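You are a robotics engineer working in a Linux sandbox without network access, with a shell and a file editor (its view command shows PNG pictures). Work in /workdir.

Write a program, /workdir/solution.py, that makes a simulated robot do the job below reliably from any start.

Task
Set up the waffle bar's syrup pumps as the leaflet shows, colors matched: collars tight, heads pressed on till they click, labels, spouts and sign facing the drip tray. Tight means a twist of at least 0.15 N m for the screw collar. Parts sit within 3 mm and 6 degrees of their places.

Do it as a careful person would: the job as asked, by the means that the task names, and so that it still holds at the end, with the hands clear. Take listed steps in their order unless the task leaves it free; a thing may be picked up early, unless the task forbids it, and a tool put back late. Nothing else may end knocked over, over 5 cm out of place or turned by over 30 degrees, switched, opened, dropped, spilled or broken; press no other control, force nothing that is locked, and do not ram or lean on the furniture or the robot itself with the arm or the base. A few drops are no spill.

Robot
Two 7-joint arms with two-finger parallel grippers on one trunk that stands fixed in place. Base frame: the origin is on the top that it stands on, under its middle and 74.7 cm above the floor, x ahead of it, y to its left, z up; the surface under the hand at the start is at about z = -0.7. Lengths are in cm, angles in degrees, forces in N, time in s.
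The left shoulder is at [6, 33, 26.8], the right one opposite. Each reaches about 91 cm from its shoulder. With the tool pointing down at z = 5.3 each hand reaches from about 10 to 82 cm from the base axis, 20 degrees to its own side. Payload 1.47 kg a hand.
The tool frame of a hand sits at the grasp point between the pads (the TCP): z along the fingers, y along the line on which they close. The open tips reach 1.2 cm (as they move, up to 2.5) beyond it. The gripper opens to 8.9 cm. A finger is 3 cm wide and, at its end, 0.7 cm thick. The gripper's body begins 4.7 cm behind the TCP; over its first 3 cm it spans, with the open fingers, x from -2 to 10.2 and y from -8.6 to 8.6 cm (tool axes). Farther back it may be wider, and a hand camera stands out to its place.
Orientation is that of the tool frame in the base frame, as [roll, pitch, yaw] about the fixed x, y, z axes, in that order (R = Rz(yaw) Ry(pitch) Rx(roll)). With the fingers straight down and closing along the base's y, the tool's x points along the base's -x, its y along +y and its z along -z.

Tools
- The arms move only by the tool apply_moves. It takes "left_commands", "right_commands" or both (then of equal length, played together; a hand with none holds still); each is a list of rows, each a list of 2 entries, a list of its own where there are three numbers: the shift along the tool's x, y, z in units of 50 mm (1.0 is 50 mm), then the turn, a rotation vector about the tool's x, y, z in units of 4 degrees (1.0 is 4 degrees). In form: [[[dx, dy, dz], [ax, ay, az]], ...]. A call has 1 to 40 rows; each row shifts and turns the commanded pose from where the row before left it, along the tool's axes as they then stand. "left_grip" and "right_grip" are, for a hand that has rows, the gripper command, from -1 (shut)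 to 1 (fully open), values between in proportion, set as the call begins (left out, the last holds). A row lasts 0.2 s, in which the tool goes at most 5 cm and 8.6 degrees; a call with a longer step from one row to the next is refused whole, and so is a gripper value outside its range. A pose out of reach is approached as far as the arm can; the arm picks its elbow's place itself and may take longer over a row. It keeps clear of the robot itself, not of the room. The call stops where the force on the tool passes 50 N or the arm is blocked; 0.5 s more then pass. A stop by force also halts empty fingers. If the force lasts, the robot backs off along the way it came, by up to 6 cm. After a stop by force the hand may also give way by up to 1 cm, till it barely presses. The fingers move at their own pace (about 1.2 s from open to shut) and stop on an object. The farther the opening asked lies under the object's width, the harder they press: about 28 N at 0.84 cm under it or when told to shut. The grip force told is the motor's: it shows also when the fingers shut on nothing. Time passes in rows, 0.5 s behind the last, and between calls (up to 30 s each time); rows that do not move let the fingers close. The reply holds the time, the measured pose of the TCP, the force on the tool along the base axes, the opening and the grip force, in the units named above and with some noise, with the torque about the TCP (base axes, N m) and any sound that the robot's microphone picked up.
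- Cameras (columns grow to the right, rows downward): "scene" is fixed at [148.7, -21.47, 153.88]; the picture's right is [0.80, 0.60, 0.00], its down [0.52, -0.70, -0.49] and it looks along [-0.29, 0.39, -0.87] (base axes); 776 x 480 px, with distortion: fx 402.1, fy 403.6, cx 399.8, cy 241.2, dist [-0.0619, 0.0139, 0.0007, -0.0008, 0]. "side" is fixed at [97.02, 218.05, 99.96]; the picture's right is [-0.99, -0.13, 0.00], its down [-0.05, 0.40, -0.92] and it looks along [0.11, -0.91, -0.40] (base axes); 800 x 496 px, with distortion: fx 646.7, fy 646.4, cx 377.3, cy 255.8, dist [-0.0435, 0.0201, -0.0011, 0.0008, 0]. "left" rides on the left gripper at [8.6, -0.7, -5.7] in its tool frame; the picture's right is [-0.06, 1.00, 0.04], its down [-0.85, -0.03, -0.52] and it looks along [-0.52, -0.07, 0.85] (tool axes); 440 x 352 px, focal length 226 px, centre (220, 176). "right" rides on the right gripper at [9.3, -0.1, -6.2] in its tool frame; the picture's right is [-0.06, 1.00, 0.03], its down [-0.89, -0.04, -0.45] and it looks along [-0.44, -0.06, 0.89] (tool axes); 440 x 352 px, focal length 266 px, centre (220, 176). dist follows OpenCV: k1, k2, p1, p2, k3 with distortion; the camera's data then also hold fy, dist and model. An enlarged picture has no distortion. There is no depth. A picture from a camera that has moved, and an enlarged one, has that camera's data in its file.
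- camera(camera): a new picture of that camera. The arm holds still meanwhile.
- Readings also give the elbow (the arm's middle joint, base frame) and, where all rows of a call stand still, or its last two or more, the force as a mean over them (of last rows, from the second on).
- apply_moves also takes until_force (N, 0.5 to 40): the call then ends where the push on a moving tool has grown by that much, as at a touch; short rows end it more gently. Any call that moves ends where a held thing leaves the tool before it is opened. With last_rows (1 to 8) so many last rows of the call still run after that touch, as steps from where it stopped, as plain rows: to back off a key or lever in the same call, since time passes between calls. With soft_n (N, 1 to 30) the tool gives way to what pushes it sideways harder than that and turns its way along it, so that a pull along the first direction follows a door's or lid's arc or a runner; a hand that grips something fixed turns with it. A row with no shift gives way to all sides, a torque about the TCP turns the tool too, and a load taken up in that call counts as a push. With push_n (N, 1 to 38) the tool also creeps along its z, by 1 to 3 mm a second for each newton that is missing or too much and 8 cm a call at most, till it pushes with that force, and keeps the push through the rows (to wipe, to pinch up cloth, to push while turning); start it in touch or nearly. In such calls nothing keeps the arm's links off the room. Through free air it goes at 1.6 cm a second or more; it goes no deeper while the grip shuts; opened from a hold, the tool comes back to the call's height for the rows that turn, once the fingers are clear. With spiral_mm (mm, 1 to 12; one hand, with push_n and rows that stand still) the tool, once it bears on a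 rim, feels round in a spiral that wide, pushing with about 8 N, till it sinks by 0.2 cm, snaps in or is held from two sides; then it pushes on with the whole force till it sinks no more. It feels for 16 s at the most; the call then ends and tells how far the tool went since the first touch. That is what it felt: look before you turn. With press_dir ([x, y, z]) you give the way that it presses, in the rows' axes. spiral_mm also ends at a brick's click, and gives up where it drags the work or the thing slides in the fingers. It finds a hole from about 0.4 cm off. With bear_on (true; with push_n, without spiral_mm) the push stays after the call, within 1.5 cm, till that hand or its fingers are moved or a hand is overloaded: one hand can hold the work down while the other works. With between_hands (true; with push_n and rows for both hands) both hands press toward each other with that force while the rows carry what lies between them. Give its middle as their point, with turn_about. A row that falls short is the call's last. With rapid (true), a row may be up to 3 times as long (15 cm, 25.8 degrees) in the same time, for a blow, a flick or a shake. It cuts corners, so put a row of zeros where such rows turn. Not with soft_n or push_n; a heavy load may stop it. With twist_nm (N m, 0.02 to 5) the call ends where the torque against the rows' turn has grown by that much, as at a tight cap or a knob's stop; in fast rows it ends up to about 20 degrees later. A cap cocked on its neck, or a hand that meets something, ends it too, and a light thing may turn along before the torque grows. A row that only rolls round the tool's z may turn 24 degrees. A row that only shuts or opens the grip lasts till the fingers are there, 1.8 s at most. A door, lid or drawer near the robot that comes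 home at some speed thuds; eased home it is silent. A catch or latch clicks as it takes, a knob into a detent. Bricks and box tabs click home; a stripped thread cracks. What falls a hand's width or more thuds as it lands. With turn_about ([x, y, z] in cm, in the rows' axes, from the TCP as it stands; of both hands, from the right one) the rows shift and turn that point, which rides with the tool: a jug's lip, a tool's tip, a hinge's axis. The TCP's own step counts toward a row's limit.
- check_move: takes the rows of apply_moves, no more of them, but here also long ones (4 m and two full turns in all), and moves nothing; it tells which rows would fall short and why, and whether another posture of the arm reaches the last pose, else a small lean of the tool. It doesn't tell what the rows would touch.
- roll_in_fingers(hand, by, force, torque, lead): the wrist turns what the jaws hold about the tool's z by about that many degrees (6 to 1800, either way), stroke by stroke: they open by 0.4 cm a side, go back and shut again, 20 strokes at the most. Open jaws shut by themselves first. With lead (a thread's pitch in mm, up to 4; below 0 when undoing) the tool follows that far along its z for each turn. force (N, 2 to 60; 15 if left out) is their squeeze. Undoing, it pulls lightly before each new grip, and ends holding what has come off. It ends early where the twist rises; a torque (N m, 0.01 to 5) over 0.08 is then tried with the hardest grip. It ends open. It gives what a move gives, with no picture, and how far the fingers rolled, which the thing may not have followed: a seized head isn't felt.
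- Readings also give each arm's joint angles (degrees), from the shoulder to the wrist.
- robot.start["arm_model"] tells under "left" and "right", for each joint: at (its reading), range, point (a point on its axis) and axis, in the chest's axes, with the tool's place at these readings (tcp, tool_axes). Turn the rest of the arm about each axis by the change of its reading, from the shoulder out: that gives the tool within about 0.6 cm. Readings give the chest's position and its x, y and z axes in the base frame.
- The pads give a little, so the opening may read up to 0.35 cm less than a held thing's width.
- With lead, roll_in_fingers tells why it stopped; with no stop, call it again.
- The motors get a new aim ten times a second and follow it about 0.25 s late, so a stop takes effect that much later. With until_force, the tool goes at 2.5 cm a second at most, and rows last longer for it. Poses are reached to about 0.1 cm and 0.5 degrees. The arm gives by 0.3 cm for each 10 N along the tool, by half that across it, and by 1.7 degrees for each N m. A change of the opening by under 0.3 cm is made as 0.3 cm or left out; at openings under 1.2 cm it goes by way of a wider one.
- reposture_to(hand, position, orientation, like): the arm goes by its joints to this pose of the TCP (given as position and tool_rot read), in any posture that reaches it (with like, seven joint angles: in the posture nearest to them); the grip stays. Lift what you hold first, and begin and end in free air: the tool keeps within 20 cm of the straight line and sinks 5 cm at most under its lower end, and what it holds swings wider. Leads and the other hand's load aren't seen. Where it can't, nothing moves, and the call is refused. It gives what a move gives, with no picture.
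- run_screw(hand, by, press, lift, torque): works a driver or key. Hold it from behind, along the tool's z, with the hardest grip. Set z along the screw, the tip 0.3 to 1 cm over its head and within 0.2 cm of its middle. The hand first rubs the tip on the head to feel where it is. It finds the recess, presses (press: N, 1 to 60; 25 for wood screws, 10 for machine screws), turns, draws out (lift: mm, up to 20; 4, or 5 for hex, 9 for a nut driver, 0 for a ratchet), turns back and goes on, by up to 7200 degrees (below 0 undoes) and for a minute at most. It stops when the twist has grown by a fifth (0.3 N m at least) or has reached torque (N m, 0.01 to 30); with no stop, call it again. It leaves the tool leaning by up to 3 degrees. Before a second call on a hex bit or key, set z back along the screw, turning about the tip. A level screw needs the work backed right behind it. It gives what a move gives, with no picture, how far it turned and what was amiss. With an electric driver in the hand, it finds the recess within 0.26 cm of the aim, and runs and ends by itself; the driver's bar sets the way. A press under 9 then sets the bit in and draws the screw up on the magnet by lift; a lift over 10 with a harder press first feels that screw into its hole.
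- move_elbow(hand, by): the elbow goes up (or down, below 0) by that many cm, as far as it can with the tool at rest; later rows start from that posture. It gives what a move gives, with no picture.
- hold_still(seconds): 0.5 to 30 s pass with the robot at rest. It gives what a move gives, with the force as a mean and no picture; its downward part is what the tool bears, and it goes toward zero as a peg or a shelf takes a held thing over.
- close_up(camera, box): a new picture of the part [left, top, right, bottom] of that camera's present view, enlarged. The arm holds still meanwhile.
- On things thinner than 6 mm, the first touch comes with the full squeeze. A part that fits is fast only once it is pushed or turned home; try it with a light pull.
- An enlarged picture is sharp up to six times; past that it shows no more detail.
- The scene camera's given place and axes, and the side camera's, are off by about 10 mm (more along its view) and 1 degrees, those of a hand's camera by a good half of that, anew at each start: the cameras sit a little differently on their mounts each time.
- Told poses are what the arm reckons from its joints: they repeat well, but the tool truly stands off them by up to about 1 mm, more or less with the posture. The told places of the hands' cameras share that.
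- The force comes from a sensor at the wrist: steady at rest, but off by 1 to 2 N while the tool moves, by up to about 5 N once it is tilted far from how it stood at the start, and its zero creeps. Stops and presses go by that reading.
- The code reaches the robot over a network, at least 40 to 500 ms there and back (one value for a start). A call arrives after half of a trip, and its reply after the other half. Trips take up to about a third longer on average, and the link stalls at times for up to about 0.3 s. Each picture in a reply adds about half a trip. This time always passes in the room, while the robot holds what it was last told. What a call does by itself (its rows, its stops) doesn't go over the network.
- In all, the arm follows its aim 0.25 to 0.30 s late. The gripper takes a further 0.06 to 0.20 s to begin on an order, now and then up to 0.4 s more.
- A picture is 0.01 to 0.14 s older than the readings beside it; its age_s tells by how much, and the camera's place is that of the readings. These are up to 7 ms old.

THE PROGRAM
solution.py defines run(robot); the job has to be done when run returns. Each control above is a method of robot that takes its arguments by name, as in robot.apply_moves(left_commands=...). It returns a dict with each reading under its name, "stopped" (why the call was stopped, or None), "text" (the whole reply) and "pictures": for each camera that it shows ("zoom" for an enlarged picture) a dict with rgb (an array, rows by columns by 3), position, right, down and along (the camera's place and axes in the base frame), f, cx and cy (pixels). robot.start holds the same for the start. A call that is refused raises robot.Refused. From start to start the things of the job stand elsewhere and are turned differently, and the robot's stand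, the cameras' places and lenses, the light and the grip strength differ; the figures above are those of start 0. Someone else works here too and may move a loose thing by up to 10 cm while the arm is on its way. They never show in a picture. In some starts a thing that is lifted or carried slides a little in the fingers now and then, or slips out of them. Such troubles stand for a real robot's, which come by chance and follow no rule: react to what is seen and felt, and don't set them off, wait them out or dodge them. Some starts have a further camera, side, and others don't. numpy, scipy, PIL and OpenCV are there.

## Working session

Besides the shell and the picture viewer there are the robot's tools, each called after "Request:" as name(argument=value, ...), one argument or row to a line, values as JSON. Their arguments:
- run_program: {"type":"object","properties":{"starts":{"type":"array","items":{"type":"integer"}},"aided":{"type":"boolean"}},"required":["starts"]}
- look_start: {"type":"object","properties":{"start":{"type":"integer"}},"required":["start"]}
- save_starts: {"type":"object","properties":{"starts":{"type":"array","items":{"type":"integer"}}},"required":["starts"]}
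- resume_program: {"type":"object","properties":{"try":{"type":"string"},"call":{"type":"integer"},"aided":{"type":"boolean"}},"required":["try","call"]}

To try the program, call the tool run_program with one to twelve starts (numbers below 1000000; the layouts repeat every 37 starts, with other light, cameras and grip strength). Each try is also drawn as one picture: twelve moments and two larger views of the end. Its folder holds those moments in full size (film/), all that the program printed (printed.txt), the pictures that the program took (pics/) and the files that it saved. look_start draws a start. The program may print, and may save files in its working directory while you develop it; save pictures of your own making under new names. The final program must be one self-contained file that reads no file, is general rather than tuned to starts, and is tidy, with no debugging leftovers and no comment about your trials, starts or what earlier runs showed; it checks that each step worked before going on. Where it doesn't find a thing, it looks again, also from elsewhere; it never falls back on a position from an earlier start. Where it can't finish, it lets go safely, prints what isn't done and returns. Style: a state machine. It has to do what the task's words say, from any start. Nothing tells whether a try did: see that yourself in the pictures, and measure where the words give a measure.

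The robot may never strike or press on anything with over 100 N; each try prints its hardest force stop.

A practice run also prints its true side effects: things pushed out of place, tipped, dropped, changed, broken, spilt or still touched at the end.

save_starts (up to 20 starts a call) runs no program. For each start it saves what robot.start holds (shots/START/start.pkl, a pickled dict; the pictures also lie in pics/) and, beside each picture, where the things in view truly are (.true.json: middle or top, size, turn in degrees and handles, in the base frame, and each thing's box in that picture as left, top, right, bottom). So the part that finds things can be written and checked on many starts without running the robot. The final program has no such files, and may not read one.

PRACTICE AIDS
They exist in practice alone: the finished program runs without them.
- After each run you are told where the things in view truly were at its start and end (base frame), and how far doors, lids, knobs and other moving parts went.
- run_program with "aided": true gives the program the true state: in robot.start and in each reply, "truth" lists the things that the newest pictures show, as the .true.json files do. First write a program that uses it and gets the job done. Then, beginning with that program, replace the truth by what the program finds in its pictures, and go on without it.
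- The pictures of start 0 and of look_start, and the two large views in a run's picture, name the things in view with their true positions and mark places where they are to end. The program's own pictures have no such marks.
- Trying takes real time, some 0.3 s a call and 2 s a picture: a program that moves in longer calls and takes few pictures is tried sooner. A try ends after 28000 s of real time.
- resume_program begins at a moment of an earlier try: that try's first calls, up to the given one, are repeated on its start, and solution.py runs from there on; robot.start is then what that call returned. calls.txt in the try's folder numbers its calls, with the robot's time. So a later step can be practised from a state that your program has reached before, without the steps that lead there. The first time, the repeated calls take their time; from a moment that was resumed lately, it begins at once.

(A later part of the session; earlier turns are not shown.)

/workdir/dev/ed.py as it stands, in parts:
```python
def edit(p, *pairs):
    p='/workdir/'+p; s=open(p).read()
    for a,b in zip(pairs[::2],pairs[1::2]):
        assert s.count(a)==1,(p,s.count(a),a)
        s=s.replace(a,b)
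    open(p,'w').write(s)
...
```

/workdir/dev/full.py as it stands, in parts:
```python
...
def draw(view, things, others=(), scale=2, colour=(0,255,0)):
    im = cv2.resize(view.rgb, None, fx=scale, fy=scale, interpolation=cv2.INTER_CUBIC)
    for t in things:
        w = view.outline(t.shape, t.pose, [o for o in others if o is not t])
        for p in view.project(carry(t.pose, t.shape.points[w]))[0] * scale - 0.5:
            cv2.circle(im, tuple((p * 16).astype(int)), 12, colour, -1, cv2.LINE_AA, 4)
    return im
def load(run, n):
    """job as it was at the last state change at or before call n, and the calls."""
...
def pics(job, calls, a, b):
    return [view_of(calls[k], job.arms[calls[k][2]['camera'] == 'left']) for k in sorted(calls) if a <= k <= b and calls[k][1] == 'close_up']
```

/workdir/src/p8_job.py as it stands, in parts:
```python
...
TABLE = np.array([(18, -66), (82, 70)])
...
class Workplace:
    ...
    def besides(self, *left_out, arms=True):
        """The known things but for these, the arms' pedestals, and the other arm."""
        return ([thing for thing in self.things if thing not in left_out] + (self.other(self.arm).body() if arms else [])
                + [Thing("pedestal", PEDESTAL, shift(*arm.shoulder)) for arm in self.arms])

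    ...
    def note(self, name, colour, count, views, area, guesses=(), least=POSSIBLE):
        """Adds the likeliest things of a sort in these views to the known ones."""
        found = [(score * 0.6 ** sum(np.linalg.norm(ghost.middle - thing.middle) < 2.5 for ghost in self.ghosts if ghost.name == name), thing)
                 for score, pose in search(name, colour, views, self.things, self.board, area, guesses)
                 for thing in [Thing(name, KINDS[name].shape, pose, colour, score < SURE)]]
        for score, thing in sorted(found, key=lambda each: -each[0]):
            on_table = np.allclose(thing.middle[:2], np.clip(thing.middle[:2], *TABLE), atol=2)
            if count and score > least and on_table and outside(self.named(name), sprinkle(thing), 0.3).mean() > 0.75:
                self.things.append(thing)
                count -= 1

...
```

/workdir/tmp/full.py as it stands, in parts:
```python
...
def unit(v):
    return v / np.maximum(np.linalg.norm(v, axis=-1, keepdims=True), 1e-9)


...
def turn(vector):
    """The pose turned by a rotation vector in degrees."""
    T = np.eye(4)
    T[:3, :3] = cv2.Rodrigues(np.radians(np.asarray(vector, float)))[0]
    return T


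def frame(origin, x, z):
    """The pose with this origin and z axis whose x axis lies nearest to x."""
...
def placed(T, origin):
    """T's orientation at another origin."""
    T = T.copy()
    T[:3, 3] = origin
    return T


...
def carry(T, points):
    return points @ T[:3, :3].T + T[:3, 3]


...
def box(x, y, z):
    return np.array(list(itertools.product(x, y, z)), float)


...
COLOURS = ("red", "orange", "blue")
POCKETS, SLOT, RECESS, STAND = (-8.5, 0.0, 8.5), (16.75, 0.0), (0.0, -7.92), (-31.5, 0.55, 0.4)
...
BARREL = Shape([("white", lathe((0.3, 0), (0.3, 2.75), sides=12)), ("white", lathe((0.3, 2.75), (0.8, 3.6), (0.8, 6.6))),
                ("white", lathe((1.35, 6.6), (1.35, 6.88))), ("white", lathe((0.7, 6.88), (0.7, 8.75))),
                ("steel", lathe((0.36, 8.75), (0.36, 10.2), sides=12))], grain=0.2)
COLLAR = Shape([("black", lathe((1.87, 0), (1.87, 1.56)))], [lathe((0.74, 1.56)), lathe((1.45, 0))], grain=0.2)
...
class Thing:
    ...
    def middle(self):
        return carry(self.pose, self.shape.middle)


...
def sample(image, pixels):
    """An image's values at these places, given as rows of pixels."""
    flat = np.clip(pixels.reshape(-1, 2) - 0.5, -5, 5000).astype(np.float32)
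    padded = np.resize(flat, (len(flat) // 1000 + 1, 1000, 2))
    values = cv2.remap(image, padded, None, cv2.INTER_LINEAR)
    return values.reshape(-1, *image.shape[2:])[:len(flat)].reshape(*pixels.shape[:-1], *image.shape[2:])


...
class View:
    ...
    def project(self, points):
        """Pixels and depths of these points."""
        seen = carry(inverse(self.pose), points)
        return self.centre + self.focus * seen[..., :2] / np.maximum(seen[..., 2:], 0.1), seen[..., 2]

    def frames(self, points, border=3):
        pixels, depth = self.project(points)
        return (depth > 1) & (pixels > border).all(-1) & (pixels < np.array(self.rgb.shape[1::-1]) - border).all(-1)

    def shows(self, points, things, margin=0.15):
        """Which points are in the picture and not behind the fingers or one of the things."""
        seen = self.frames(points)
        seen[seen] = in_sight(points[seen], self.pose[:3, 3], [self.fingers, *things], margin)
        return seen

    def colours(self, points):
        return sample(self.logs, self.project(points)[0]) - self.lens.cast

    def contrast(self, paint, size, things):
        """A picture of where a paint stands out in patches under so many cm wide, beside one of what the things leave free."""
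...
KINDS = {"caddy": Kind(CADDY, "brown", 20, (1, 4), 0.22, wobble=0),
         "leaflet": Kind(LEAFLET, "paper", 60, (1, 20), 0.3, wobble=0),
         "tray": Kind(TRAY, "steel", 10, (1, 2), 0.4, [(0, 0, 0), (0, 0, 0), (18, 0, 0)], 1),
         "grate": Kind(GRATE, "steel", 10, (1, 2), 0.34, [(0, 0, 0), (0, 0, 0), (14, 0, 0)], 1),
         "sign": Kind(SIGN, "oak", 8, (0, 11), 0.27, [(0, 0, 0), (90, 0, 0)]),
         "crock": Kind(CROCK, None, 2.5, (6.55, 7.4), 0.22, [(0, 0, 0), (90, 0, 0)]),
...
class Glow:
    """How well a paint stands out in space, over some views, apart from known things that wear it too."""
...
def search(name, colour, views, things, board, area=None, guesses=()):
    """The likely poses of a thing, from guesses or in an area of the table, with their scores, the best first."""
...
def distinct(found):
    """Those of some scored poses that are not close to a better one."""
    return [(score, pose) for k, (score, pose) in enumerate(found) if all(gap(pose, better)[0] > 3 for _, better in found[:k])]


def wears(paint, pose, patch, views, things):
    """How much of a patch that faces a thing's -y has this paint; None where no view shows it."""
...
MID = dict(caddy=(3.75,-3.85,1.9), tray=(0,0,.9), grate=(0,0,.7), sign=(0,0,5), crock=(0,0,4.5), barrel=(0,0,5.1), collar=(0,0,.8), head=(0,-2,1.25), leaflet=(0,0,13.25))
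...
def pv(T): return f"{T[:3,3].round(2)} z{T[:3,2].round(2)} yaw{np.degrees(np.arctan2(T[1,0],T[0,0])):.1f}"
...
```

View /workdir/tmp/m.png

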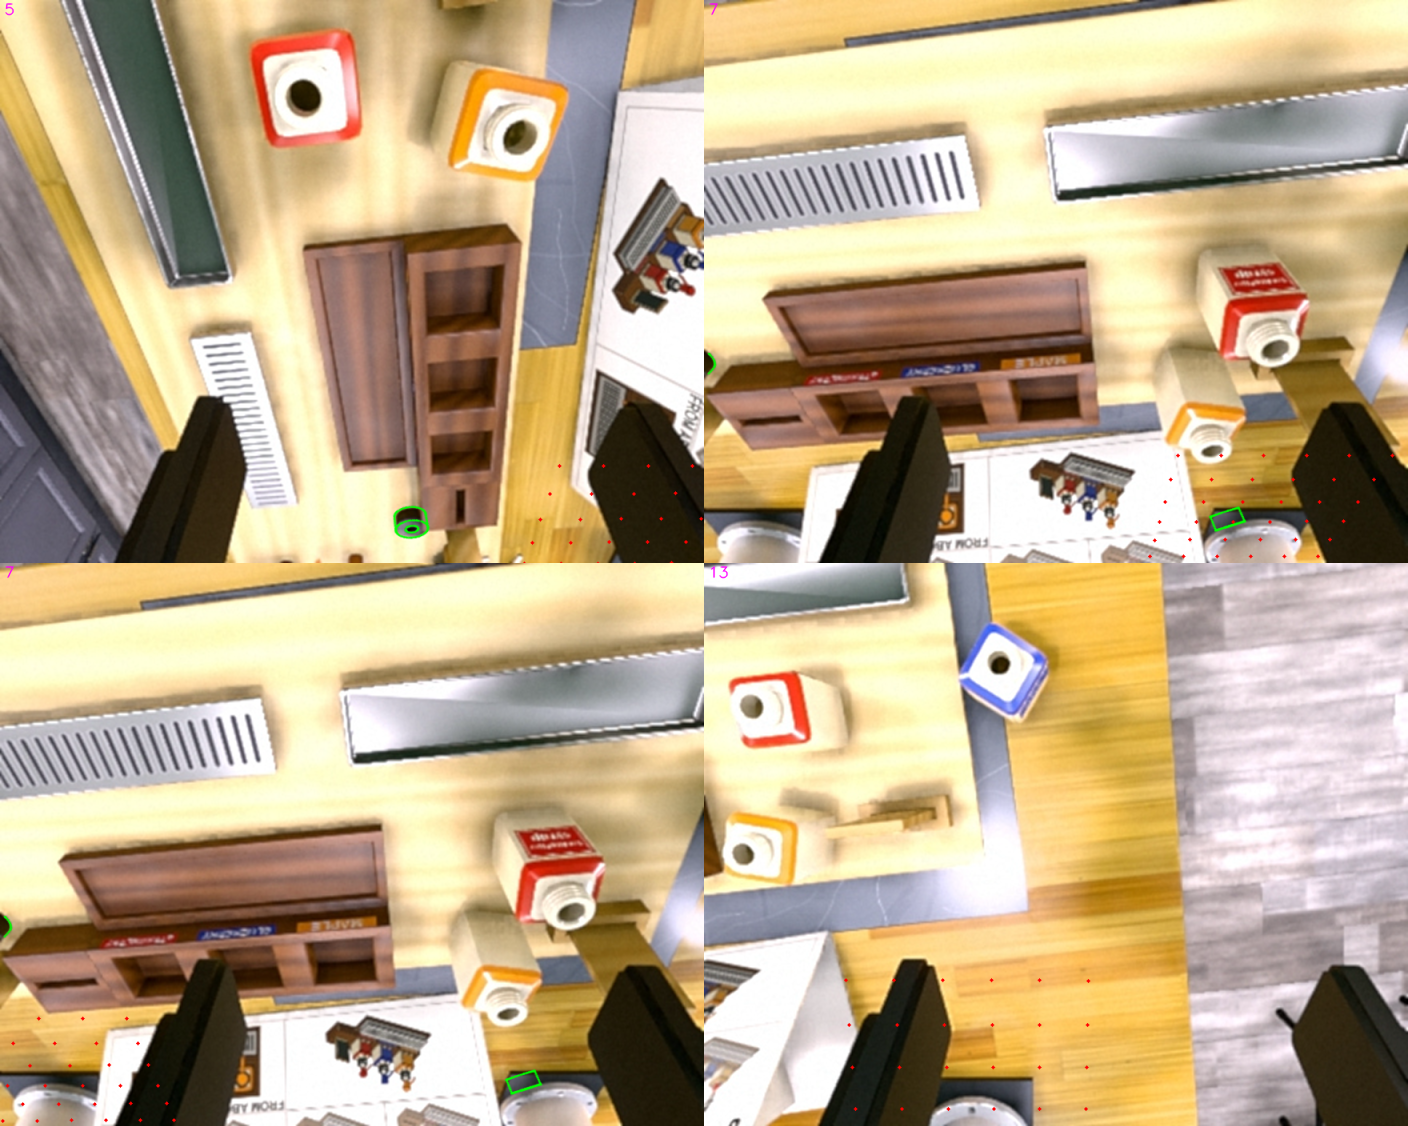

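```bash
cd /workdir && python - <<'E'
from dev.ed import *
edit('src/p8_job.py','''            on_table = np.allclose(thing.middle[:2], np.clip(thing.middle[:2], *TABLE), atol=2)
            if count and score > least and on_table and''','''            within = area is None or np.allclose(thing.middle[:2], np.clip(thing.middle[:2], *area), atol=2)
            if count and score > least and within and''')
E
cat > dev/t_x.py <<'E'
from dev.full import *
job,calls,st=load('026_start167',111)
a,b=int(sys.argv[1]),int(sys.argv[2])
V=pics(job,calls,a,b)
job.things=[t for t in job.things if t.middle[0]>15 and t.name!='barrel']
def tp(name,c,yaw,tilt):
    T=turn(yaw*Z)@turn(tilt*X); return placed(T,np.array(c)-T[:3,:3]@MID[name])
for k in range(2):
  for s,p in distinct(search('collar',None,V,job.things,job.board,TABLE))[:3]: print('collar',round(s,2),carry(p,COLLAR.middle).round(1),pv(p))
job.note('collar',None,1,V,TABLE)
job.note('barrel',None,2,V,TABLE)
for k in range(2):
  for s,p in distinct(search('barrel',None,V,job.things,job.board,TABLE))[:3]: print('barrel',round(s,2),carry(p,BARREL.middle).round(1),pv(p))
for s,p in distinct(search('barrel',None,V,job.things,job.board,[(25,25),(47,50)]))[:3]: print('near',round(s,2),carry(p,BARREL.middle).round(1),pv(p))
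ax=unit(np.array([.96,.22,.156]))
for s,p in search('barrel',None,V,job.things,job.board,None,[frame(np.array([35.7,37.2,1.3])-5.1*ax,Z,ax)]): print('true',round(s,2),carry(p,BARREL.middle).round(1),pv(p))
E
export OMP_NUM_THREADS=1; python -m dev.t_x 1 34 > tmp/a.txt & python -m dev.t_x 37 70 > tmp/b.txt; wait; cat tmp/a.txt; echo; cat tmp/b.txt
```

```text
collar 0.82 [ 15.3 -26.4   1.9] [ 15.59 -26.23   1.15] z[-0.34 -0.21  0.92] yaw-52.3
collar 0.44 [36.3 38.   2.5] [36.45 38.18  3.19] z[-0.26 -0.2  -0.95] yaw31.1
collar 0.36 [ 57.2 -32.9   2. ] [ 57.17 -32.18   1.76] z[ 0.09 -0.96  0.25] yaw6.0
collar 0.73 [ 14.3 -30.    1. ] [ 14.66 -30.01   0.32] z[-0.42  0.05  0.9 ] yaw76.6
collar 0.45 [36.3 38.1  2.4] [36.49 38.24  3.18] z[-0.22 -0.2  -0.95] yaw-78.8
collar 0.37 [ 57.  -33.    1.9] [ 56.92 -32.22   1.73] z[ 0.1  -0.96  0.25] yaw6.1
barrel 0.27 [ 54.1 -35.4   5.3] [ 55.58 -34.85   0.48] z[-0.29 -0.11  0.95] yaw22.1
barrel 0.25 [56.8  9.   1.7] [56.85  3.87  1.78] z[-0.01  1.   -0.01] yaw-179.4
barrel 0.23 [32.9 34.6  1.4] [33.9  29.63  2.12] z[-0.19  0.97 -0.15] yaw-173.1
barrel 0.41 [ 52.6 -37.7   5.7] [ 52.72 -39.04   0.8 ] z[-0.02  0.27  0.96] yaw65.0
barrel 0.39 [55.9 18.7  1.2] [54.22 23.52  1.38] z[ 0.32 -0.95 -0.03] yaw18.8
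barrel 0.31 [ 75.4 -34.9   2. ] [ 74.46 -30.48   4.24] z[ 0.19 -0.88 -0.45] yaw18.2
near 0.26 [32.8 34.9  1.4] [34.27 30.34  3.06] z[-0.29  0.9  -0.33] yaw-158.1
near 0.23 [35.5 36.9  1.6] [40.42 38.26  1.64] z[-0.96 -0.27 -0.  ] yaw-74.6
near 0.19 [32.5 38.1  0.5] [30.37 42.62  1.18] z[ 0.42 -0.9  -0.13] yaw26.4
true 0.5 [35.7 37.2  1.4] [30.79 35.98  0.47] z[0.95 0.24 0.19] yaw-167.9

collar 0.58 [ 16.  -27.4   2.3] [ 15.76 -27.46   3.01] z[ 0.34  0.07 -0.94] yaw-16.1
collar 0.47 [36.3 38.6  2.9] [36.04 38.66  2.17] z[ 0.37 -0.13  0.92] yaw-130.7
collar 0.34 [ 58.6 -33.    1.6] [ 58.5  -32.25   1.45] z[ 0.12 -0.98  0.16] yaw6.1
collar 0.81 [ 13.5 -27.4   1. ] [ 13.79 -27.16   0.35] z[-0.33 -0.32  0.89] yaw146.3
collar 0.74 [ 18.  -26.7   2.9] [ 18.43 -26.75   2.18] z[-0.49  0.01  0.87] yaw87.9
collar 0.48 [36.4 38.5  2.6] [36.63 39.21  2.38] z[-0.25 -0.93  0.28] yaw-13.4
barrel 0.23 [ 50.1 -19.7   5.1] [ 50.89 -19.84   0.08] z[-0.15  0.03  0.99] yaw20.8
barrel 0.22 [ 53.8 -36.9   4.6] [ 55.27 -37.18  -0.28] z[-0.29  0.06  0.95] yaw-17.0
barrel 0.19 [27.1 69.5  1. ] [25.77 74.42  0.38] z[ 0.26 -0.96  0.13] yaw14.4
barrel 0.27 [56.  16.3  1.6] [55.96 11.24  1.7 ] z[ 0.02  1.   -0.03] yaw178.9
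barrel 0.26 [ 62.5 -10.    1.2] [62.5 -5.   1.9] z[-0.   -0.99 -0.14] yaw1.2
barrel 0.21 [36.7 37.   1.6] [31.68 36.37  1.17] z[0.99 0.12 0.09] yaw95.2
near 0.24 [33.1 38.3  0.4] [32.54 43.23 -0.67] z[ 0.1  -0.97  0.2 ] yaw7.4
near 0.17 [33.1 36.9  4. ] [30.43 35.82 -0.24] z[0.53 0.21 0.82] yaw-174.9
near 0.16 [36.5 38.4  2.5] [31.57 39.38  3.06] z[ 0.97 -0.2  -0.12] yaw78.6
true 0.26 [35.6 37.2  1.4] [30.73 35.97  0.39] z[0.95 0.23 0.19] yaw-152.0
```

```bash
cd /workdir && grep -E "search tray|TROUBLE" runs/026_start158/trace.txt | cut -c1-170 | head -20; echo; grep -E " search (sign|grate|tray|head|crock|collar|barrel)|TROUBLE|== " runs/026_start166/trace.txt | head -42 | cut -c1-170; python -m dev.v 026_start158 36 61 61 1
```

```text
  34  search tray  [0.99, 0.64, 0.63, 0.62] [ 64.02 -18.42   0.28] z[0.02 0.01 1.  ] yaw-85.3 ERR[ 0.04 -0.01 -0.32] tilt 1.2/0 yaw 95.0 5.9s
  49  search tray  [0.72, 0.6, 0.6, 0.59] [ 64.33 -21.24   0.34] z[-0.  0.  1.] yaw-85.4 ERR[ 0.33 -2.84 -0.26] tilt 0.3/0 yaw 95.0 1.7s
  55  search tray  [0.93, 0.69, 0.61, 0.38] [ 64.02 -18.41   0.43] z[-0.01  0.    1.  ] yaw94.4 ERR[ 0.01 -0.01 -0.17] tilt 0.5/0 yaw 95.0 1.6s
  61  search tray  [1.07, 0.7, 0.6, 0.56] [ 64.03 -18.45   0.41] z[0. 0. 1.] yaw94.8 ERR[ 0.04 -0.04 -0.19] tilt 0.3/0 yaw 95.0 1.4s
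  61 TROUBLE the part is not where it was
  67  search tray  [0.7, 0.7, 0.49, 0.43] [ 64.99 -30.91   0.4 ] z[0.02 0.   1.  ] yaw94.8 ERR[  1.  -12.5  -0.2] tilt 1.0/0 yaw 95.0 2.1s
  73  search tray  [0.98, 0.77, 0.36, 0.35] [ 64.09 -18.34   0.27] z[0.01 0.01 1.  ] yaw94.7 ERR[ 0.1   0.06 -0.33] tilt 0.6/0 yaw 95.0 1.5s
  79  search tray  [1.07, 0.77, 0.58, 0.55] [ 64.01 -18.39   0.31] z[-0.01 -0.    1.  ] yaw94.9 ERR[-0.    0.   -0.29] tilt 0.4/0 yaw 95.0 1.2s
  79 TROUBLE the part is not where it was
  85  search tray  [0.77, 0.72, 0.68, 0.63] [ 63.72 -13.9    0.33] z[ 0. -0.  1.] yaw-85.0 ERR[-0.27  4.5  -0.27] tilt 0.3/0 yaw 95.0 1.4s
  91  search tray  [0.86, 0.58, 0.52, 0.5] [ 64.18 -20.98   0.46] z[ 0.01 -0.    1.  ] yaw-85.1 ERR[ 0.19 -2.59 -0.14] tilt 0.5/0 yaw 95.0 1.7s
  97  search tray  [1.02, 0.63, 0.53, 0.27] [ 63.96 -18.44   0.4 ] z[0.01 0.   1.  ] yaw-85.2 ERR[-0.02 -0.04 -0.2 ] tilt 0.8/0 yaw 95.0 1.3s
  97 TROUBLE the part is not where it was
 103  search tray  [0.91, 0.77, 0.58, 0.44] [ 64.09 -20.2    0.43] z[0.01 0.   1.  ] yaw-85.3 ERR[ 0.1  -1.8  -0.17] tilt 0.8/0 yaw 95.0 1.6s
 109  search tray  [0.72, 0.71, 0.64, 0.54] [ 63.83 -14.86   0.32] z[0. 0. 1.] yaw-85.4 ERR[-0.16  3.54 -0.28] tilt 0.3/0 yaw 95.0 1.7s
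 115  search tray  [1.02, 0.58, 0.57, 0.52] [ 64.01 -18.44   0.32] z[ 0.01 -0.    1.  ] yaw94.7 ERR[ 0.01 -0.04 -0.28] tilt 0.4/0 yaw 95.0 1.0s
 115 TROUBLE the part is not where it was
 121  search tray  [0.83, 0.68, 0.58, 0.49] [ 64.03 -18.99   0.37] z[0.01 0.01 1.  ] yaw-85.4 ERR[ 0.04 -0.59 -0.23] tilt 0.7/0 yaw 95.0 1.5s
 127  search tray  [0.95, 0.58, 0.54, 0.48] [ 64.02 -18.43   0.46] z[-0.  0.  1.] yaw94.7 ERR[ 0.01 -0.03 -0.14] tilt 0.2/0 yaw 95.0 1.7s
 154  search tray  [1.21] [50.06  3.51  1.22] z[-0.  0.  1.] yaw94.6 ERR[-0.04 -0.09 -0.08] tilt 0.2/0 yaw 95.0 0.1s

   0 == survey [None] right 0s
  34  search sign  [1.28] [ 43.17 -31.52   1.2 ] z[ 0.   -0.01  1.  ] yaw95.5 ERR[-0.03  0.12  0.  ] tilt 0.6/0 yaw -84.0 0.2s
  34  search grate  [1.32, 0.72, 0.66, 0.61] [59.97  7.71  0.74] z[ 0.01 -0.    1.  ] yaw95.4 ERR[-0.03  0.11 -0.06] tilt 0.6/0 yaw 96.0 8.2s
  34  search tray  [0.94, 0.61, 0.6, 0.54] [ 62.79 -21.17   0.51] z[ 0.02 -0.    1.  ] yaw95.3 ERR[ 0.    0.03 -0.29] tilt 1.0/0 yaw 96.0 5.2s
  34  search head red [1.13, 0.3, 0.23, 0.23] [65.39 25.6   0.82] z[-0.   -0.05  1.  ] yaw85.8 ERR[-0.02  0.08  0.06] tilt 3.1/0 yaw 86.0 4.3s
  34  search head orange [0.4, 0.29, 0.27, 0.26] [ 42.67 -33.78   1.66] z[0.12 0.29 0.95] yaw164.5 ERR[-24.09 -56.88   0.23] tilt 18.2/0 yaw 86.0 4.4s
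  34  search head blue [1.21, 0.6, 0.21] [56.07 42.88  0.88] z[-0.01 -0.02  1.  ] yaw-90.6 ERR[-0.05  0.07  0.11] tilt 1.5/0 yaw -91.0 3.7s
  34  search crock red [1.41, 0.51, 0.4, 0.32] [ 32.85 -35.15   0.07] z[ 0. -0.  1.] yaw-88.3 ERR[-0.03  0.03  0.07] tilt 0.4/0 yaw 2.0 2.5s
  34  search crock orange [1.17, 0.41, 0.39, 0.39] [ 40.16 -22.08   0.85] z[0.   0.01 1.  ] yaw25.3 ERR[-0.02  0.05  0.05] tilt 0.5/0 yaw -65.0 4.1s
  34  search crock blue [1.33, 0.39, 0.37, 0.31] [ 52.77 -32.78   0.89] z[0.01 0.01 1.  ] yaw95.4 ERR[-0.09 -0.03  0.09] tilt 0.8/0 yaw 96.0 3.1s
  34  search collar  [1.17, 1.11, 0.91, 0.39] [53.02 27.78  0.83] z[-0.02  0.04  1.  ] yaw-132.4 ERR[0.   0.12 0.03] tilt 2.5/0 yaw 32.0 4.3s
  34  search barrel  [1.34, 1.27, 0.67, 0.62] [37.13 30.78  0.78] z[ 0.01 -0.02  1.  ] yaw4.6 ERR[-0.04  0.16 -0.02] tilt 1.4/0 yaw -84.0 4.5s
  34  search head orange [0.43, 0.27, 0.26, 0.24] [ 41.86 -29.64   2.75] z[ 0.83 -0.09 -0.55] yaw-157.5 ERR[-24.39 -56.99   0.54] tilt 123.4/0 yaw 86.0 5.2s
  34  search head orange [0.41, 0.31, 0.3, 0.3] [ 43.07 -29.54   3.21] z[ 0.1  -0.64  0.76] yaw5.6 ERR[-24.12 -57.16   0.87] tilt 40.4/0 yaw 86.0 5.3s
  34 == read_labels [None] left 430s
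  36 == take_stock [None] left 456s
  43  search head orange [0.23, 0.14, 0.07, 0.01] [ 44.66 -29.88   1.4 ] z[-0.95 -0.15  0.27] yaw-7.8 ERR[-23.65 -57.35  -0.41] tilt 74.2/0 yaw 86.0 1.4s
  43 == seek [None] right 472s
  76  search head orange [0.4, 0.32, 0.29, 0.27] [ 34.08 -50.26   1.41] z[ 0.97  0.16 -0.18] yaw158.0 ERR[-31.83 -77.33  -1.03] tilt 100.4/0 yaw 86.0 4.5s
  76  search head orange [0.4, 0.32, 0.31, 0.26] [ 34.06 -50.08   1.36] z[ 0.99  0.04 -0.13] yaw60.1 ERR[-32.23 -73.37  -1.18] tilt 97.2/0 yaw 86.0 4.7s
  76  search head orange [0.32, 0.27, 0.25, 0.25] [ 33.82 -48.32   1.25] z[ 0.99  0.01 -0.15] yaw49.4 ERR[-32.43 -71.63  -1.28] tilt 98.8/0 yaw 86.0 5.0s
  76 == take_stock [None] left 552s
  83  search head orange [0.14, 0.1, 0.09, 0.06] [ 32.17 -40.09   2.6 ] z[-0.21  0.02 -0.98] yaw-172.3 ERR[-35.24 -67.34  -0.72] tilt 168.0/0 yaw 86.0 1.5s
  83 == seek [None] right 576s
 116  search head orange [0.9, 0.3, 0.27, 0.21] [31.81 37.39  0.84] z[-0.01 -0.03  1.  ] yaw-122.5 ERR[0.01 0.03 0.11] tilt 1.5/0 yaw -123.0 4.4s
 116 == take_stock [None] left 633s
 116 == choose [None] left 633s
 116 == locate [tray] left 633s
 123  search tray  [0.97, 0.58, 0.47, 0.32] [ 62.8  -21.27   0.67] z[0.02 0.   1.  ] yaw95.5 ERR[ 0.01 -0.07 -0.13] tilt 1.0/0 yaw 96.0 1.7s
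 123 == plan [tray] right 653s
 123 == pick [tray] right 654s
 133 == carry_over [tray] right 674s
 139 == insert [tray] right 692s
 142 == check [tray] right 700s
 150  search tray  [1.19] [48.64  0.53  1.49] z[0. 0. 1.] yaw-84.7 ERR[ 0.04  0.03 -0.01] tilt 0.2/0 yaw -85.0 0.1s
 150 == choose [tray] right 711s
 150 == locate [grate] right 711s
 157  search grate  [0.91, 0.6, 0.5, 0.13] [60.    7.74  0.7 ] z[-0.01 -0.01  1.  ] yaw95.4 ERR[-0.01  0.14 -0.1 ] tilt 0.7/0 yaw 96.0 2.1s
 157 == plan [grate] left 728s
 157 == pick [grate] left 729s
 167 == carry_over [grate] left 748s
 178 == insert [grate] left 781s
```

View /workdir/tmp/m.png

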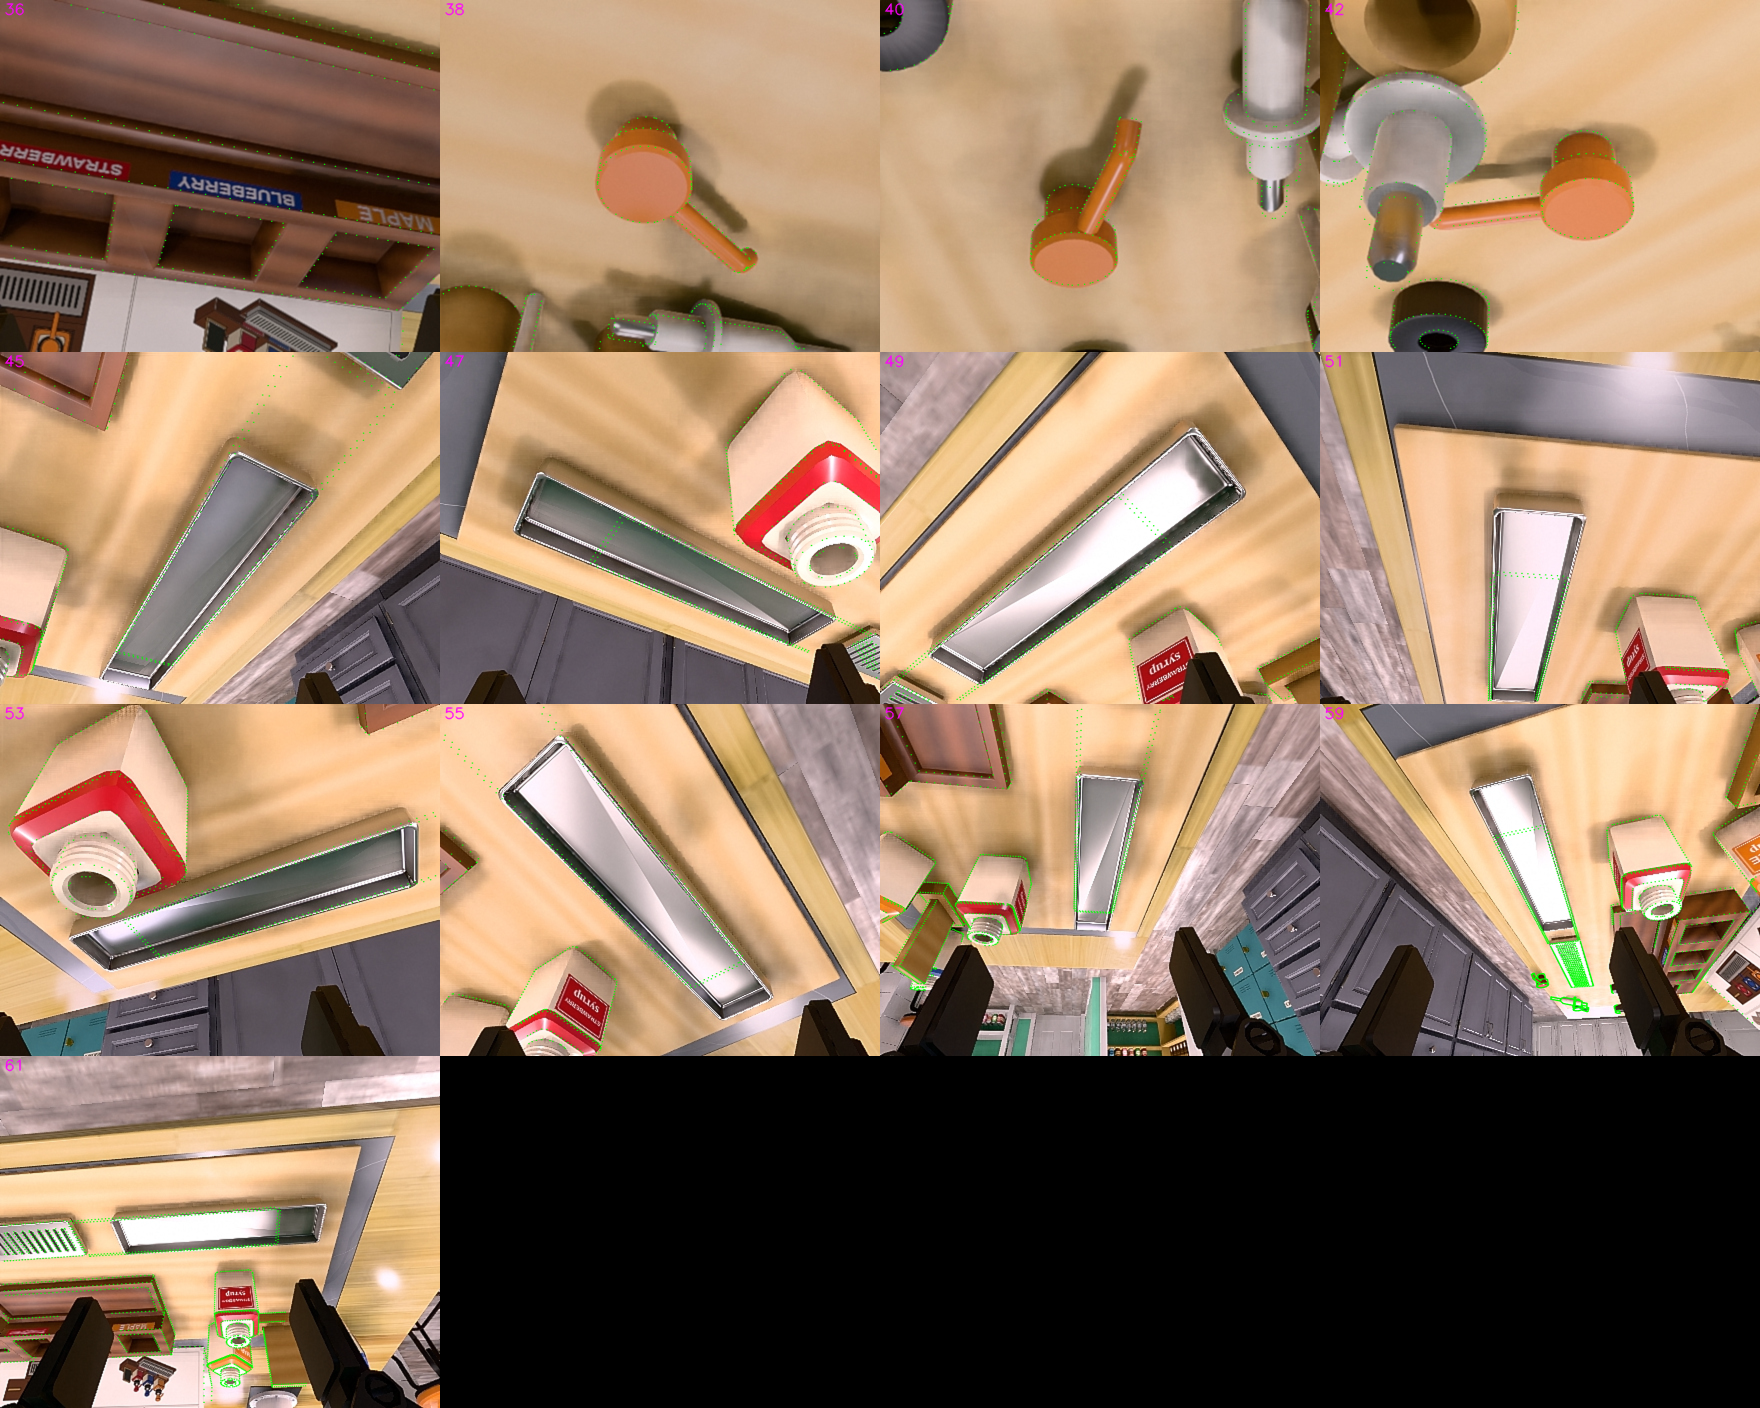

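```bash
cd /workdir && cat > dev/t_x.py <<'E'
from dev.full import *
job,calls,st=load('026_start166',117)
h=[t for t in job.things if t.name=='head' and t.colour=='orange'][0]; oth=[t for t in job.things if t is not h]
ims=[];ns=[]
for a,b in ((1,34),(44,76)):
    V=pics(job,calls,a,b)
    print([(round(s,2),pv(p)) for s,p in search('head','orange',V,oth,job.board,None,[h.pose])])
    print([(round(s,2),p[:3,3].round(1)) for s,p in distinct(search('head','orange',V,oth,job.board,TABLE))])
    g=Glow(V,'orange',4,[]); print(g(carry(h.pose,KINDS['head'].spots)[None]))
    P=h.middle[None]
    for v in V:
        p,d=v.project(P)
        if a==1 and v.frames(P,10)[0]:
            r=11*v.focus/d[0]; M=np.array([[120/r,0,120-p[0,0]*120/r],[0,120/r,120-p[0,1]*120/r]])
            c=v.contrast('orange',4,[])[...,0]
            ims.append(np.vstack([cv2.warpAffine(v.rgb,M,(240,240)),cv2.warpAffine(np.uint8(np.clip(np.dstack([c]*3)*200+50,0,255)),M,(240,240))])); ns.append(v.n)
job,calls,st=load('026_start175',35)
V=pics(job,calls,35,42)
patches = [box(x + np.linspace(-2.6, 2.6, 12), [-4.02], (2.1, 2.5, 2.9)) for x in POCKETS]
for v in V:
    print(v.n,[[wears(c,job.caddy.pose,p,[v],job.besides(job.caddy)) for c in COLOURS] for p in patches])
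for t in job.things: print(t.name,t.colour,t.middle.round(1),t.doubtful)
a=np.hstack(ims[:7]); b=np.hstack([draw(v,job.things,job.things,1) for v in V])
W=max(a.shape[1],b.shape[1]); cv2.imwrite('tmp/m.png',np.vstack([np.pad(x,((0,0),(0,W-x.shape[1]),(0,0))) for x in (a,b)])[...,::-1])
E
python -m dev.t_x
```

```text
[(np.float64(0.86), '[31.79 37.38  0.85] z[-0.02 -0.02  1.  ] yaw-122.5')]
[(np.float64(0.29), array([ 36.2, -56.2,   0.2])), (np.float64(0.29), array([ 33.9, -49.3,   1.2])), (np.float64(0.28), array([ 41.7, -30.3,   1.5])), (np.float64(0.27), array([ 18.3, -37.4,   0.9])), (np.float64(0.27), array([ 18.1, -33.5,   1.9])), (np.float64(0.23), array([ 35. , -43.8,  -0.1])), (np.float64(0.2), array([ 35.9, -52.7,   2.6])), (np.float64(0.2), array([ 37.6, -46.9,   2. ])), (np.float64(0.19), array([ 18. , -24.7,   0.1])), (np.float64(0.16), array([ 18.6, -28.5,   0. ])), (np.float64(0.1), array([50.3, 47. , -0.9])), (np.float64(0.06), array([36.3, 23.8,  1.9])), (np.float64(0.0), array([38.7, 30.7,  1.9])), (np.float64(0.0), array([36.3, 36.4,  3.2]))]
[0.29]
[(np.float64(0.82), '[31.84 37.41  0.83] z[-0.02 -0.03  1.  ] yaw-122.3')]
[(np.float64(0.36), array([ 33.7, -46.1,   1.5])), (np.float64(0.28), array([ 18.9, -37.8,   2.7])), (np.float64(0.25), array([ 36.9, -56.4,   0.7])), (np.float64(0.21), array([ 37.1, -50.3,   0.7])), (np.float64(0.21), array([ 19.3, -33.6,   0.2])), (np.float64(0.17), array([48.8, 45.9,  1.9])), (np.float64(0.17), array([ 27.7, -57.3,   2.4])), (np.float64(0.16), array([ 44.6, -33. ,   1. ])), (np.float64(0.14), array([37.7, 36.6,  0.7])), (np.float64(0.13), array([51.8, 46.6,  0.6])), (np.float64(0.12), array([52.5, 50.5,  2.4])), (np.float64(0.11), array([48.5, 51. ,  0.9])), (np.float64(0.11), array([52.2, 53.9,  2.1])), (np.float64(0.1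), array([50.4, 55.5, -0.3])), (np.float64(0.07), array([35.6, 29.1,  1.3])), (np.float64(0.0), array([ 43.8, -29.9,   2.9]))]
[0.24]
36 [[np.float32(0.0), np.float32(0.5195593), np.float32(0.0)], [np.float32(0.0), np.float32(0.41934854), np.float32(0.07993915)], [np.float32(0.18613498), np.float32(0.6883575), np.float32(0.0)]]
38 [[np.float32(0.0), np.float32(0.83051264), np.float32(0.0)], [np.float32(0.0), np.float32(0.543019), np.float32(0.060622446)], [np.float32(0.13259295), np.float32(0.6937545), np.float32(0.0)]]
40 [[np.float32(0.0), np.float32(0.62894905), np.float32(0.0)], [np.float32(0.0), np.float32(0.49915457), np.float32(0.12396809)], [np.float32(0.21660931), np.float32(0.65793246), np.float32(0.0)]]
42 [[None, None, None], [None, None, None], [None, None, None]]
caddy None [45.2  1.2  2.5] False
holders None [41.  -0.8  3.9] False
leaflet None [22.7  7.5 13.3] False
sign None [ 41.8 -34.2   6. ] False
grate None [65.7  4.6  1.3] False
tray None [ 62.1 -25.1   1.2] False
head red [68.3 28.   1.1] False
head orange [45.9 42.3  1.1] False
head blue [57.6 38.8  2. ] False
crock red [ 53.6 -44.7   4.3] False
crock orange [ 34.9 -40.1   4.8] False
crock blue [ 31.  -26.1   4.4] False
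collar None [43.8 23.8  1.5] False
collar None [47.6 30.5  1.4] False
collar None [35.9 39.   1.5] False
barrel None [36.1 20.8  1.8] False
barrel None [33.4 43.6  1. ] False
barrel None [55.3 33.1  1.8] False
```

View /workdir/tmp/m.png

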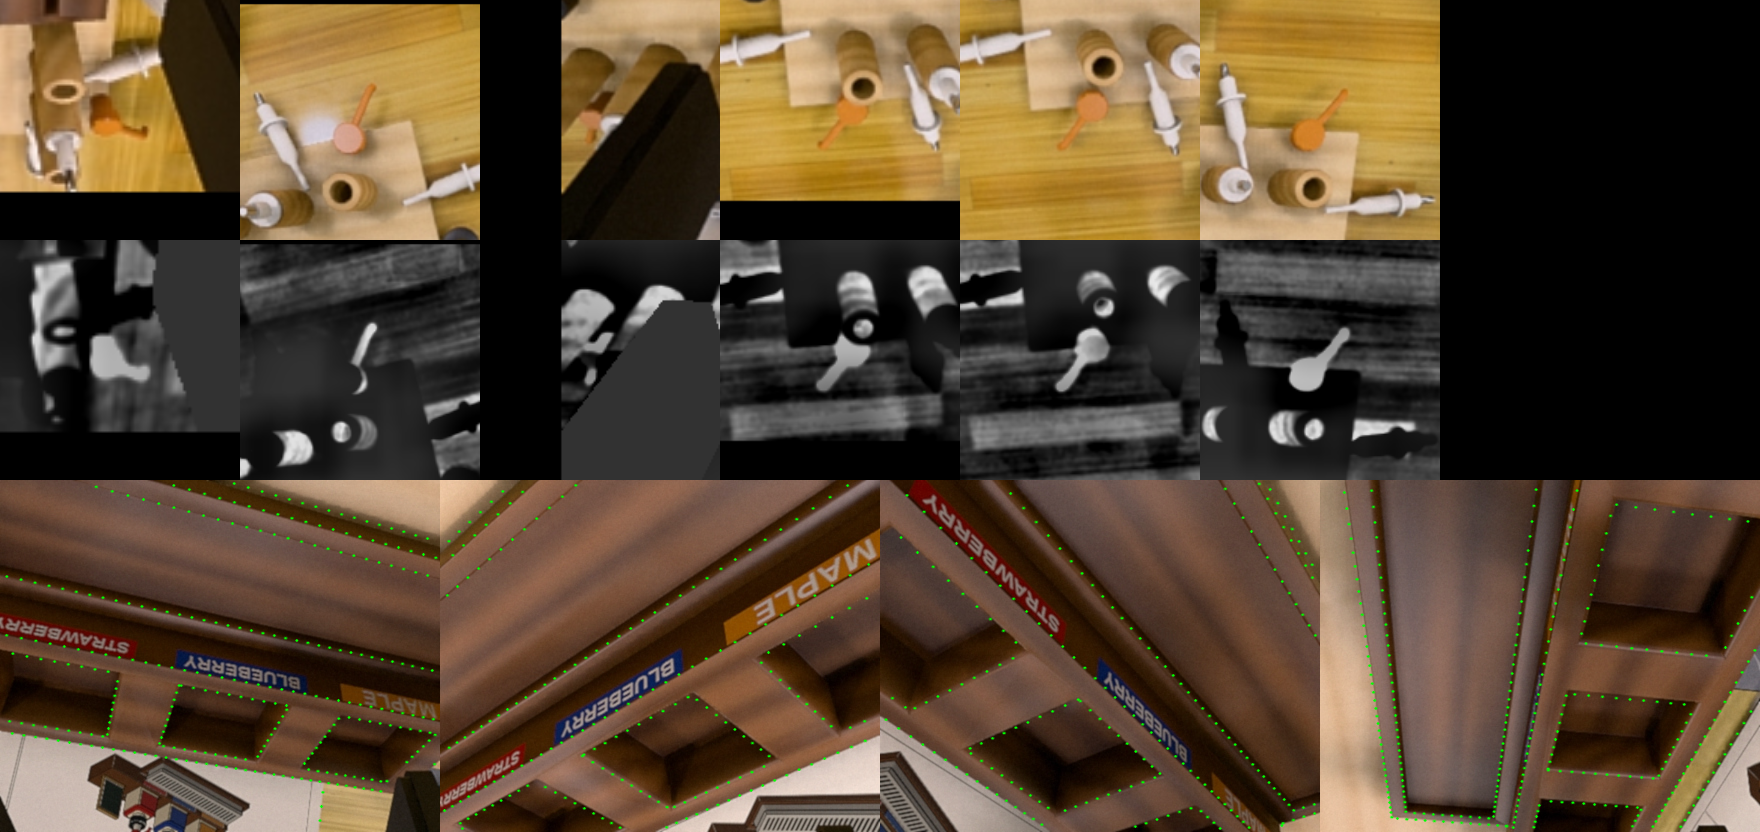

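```bash
cd /workdir && cat > dev/t_x.py <<'E'
from dev.full import *
import glob
rows=[]
for run in sorted(glob.glob('/workdir/runs/026*')):
    r=run.split('/')[-1]
    job,calls,st=load(r,35)
    v=pics(job,calls,35,36)[0]
    xs,zs=np.arange(-13,13,1/30),np.arange(4.2,1.2,-1/30)
    P=np.stack(np.meshgrid(xs,[-4.02],zs,indexing='ij'),-1)[:,0].transpose(1,0,2)
    im=sample(v.rgb,v.project(carry(job.caddy.pose,P))[0]).copy()
    for z in (2,3,4): im[int((4.2-z)*30),:25]=255
    rows.append(im)
    V=pics(job,calls,1,34); out=[]
    for name in('head','crock'):
        for t in job.things:
            if t.name==name and t.colour=='orange' and not t.doubtful:
                pts=carry(t.pose,KINDS[name].spots)
                L=np.vstack([w.colours(pts[w.shows(pts,[o for o in job.things if o is not t])]) for w in V])
                out.append(f"{name} w{np.percentile(L[:,0]-L[:,1],[25,50,75,90]).round(2)} y{np.percentile(L[:,1]-L[:,2],[25,50,75]).round(2)}")
    pts=box(range(20,60,2),[*range(-60,-46,2),*range(52,64,2)],[job.board[2,3]-.8])
    L=np.vstack([w.colours(pts[w.shows(pts,job.things)]) for w in V])
    out.append(f"table w{np.percentile(L[:,0]-L[:,1],[25,50,75,90]).round(2)} y{np.percentile(L[:,1]-L[:,2],[25,50,75]).round(2)}")
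    print(r[-3:],' '.join(out))
cv2.imwrite('tmp/m.png',np.hstack([np.vstack(rows[:6]),np.vstack(rows[6:])])[...,::-1])
E
python -m dev.t_x
```

```text
149 head w[0.29 0.33 0.36 0.39] y[0.51 0.62 0.83] crock w[0.04 0.22 0.32 0.35] y[0.21 0.49 0.7 ] table w[0.04 0.07 0.1  0.11] y[0.54 0.77 0.93]
150 head w[0.31 0.36 0.41 0.42] y[0.49 0.62 0.85] crock w[0.07 0.25 0.41 0.46] y[0.19 0.32 0.53] table w[0.04 0.08 0.19 0.23] y[0.12 0.18 0.52]
151 head w[0.3  0.36 0.4  0.42] y[0.46 0.58 0.82] crock w[0.1  0.28 0.41 0.44] y[0.15 0.3  0.54] table w[0.14 0.18 0.2  0.21] y[0.28 0.47 0.54]
156 head w[0.27 0.31 0.33 0.35] y[0.56 0.71 0.86] crock w[0.08 0.27 0.39 0.44] y[0.19 0.44 0.63] table w[0.05 0.06 0.07 0.09] y[0.13 0.4  0.54]
158 crock w[0.04 0.2  0.35 0.42] y[0.15 0.33 0.56] table w[0.07 0.1  0.12 0.13] y[0.24 0.4  0.5 ]
162 head w[0.36 0.38 0.41 0.44] y[0.5  0.58 0.73] crock w[0.06 0.2  0.3  0.35] y[0.12 0.27 0.54] table w[0.08 0.28 0.32 0.35] y[0.04 0.3  0.38]
165 crock w[0.1  0.3  0.4  0.43] y[0.18 0.42 0.66] table w[0.11 0.14 0.15 0.17] y[0.34 0.58 0.72]
166 crock w[0.07 0.26 0.37 0.42] y[0.15 0.36 0.61] table w[0.14 0.17 0.19 0.21] y[0.47 0.66 0.82]
167 head w[0.29 0.33 0.39 0.43] y[0.44 0.56 0.7 ] crock w[0.06 0.17 0.31 0.39] y[0.17 0.39 0.78] table w[0.11 0.17 0.21 0.24] y[0.17 0.55 0.7 ]
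175 head w[0.27 0.33 0.38 0.4 ] y[0.51 0.59 0.68] crock w[0.06 0.24 0.37 0.42] y[0.21 0.38 0.6 ] table w[0.08 0.09 0.1  0.11] y[0.35 0.44 0.5 ]
176 head w[0.31 0.35 0.39 0.43] y[0.46 0.56 0.69] crock w[0.07 0.24 0.35 0.4 ] y[0.15 0.37 0.63] table w[0.05 0.11 0.13 0.15] y[0.09 0.4  0.6 ]
182 head w[0.31 0.37 0.42 0.45] y[0.57 0.73 1.01] crock w[0.06 0.23 0.37 0.42] y[0.18 0.33 0.63] table w[0.03 0.15 0.2  0.22] y[0.1  0.23 0.3 ]
```

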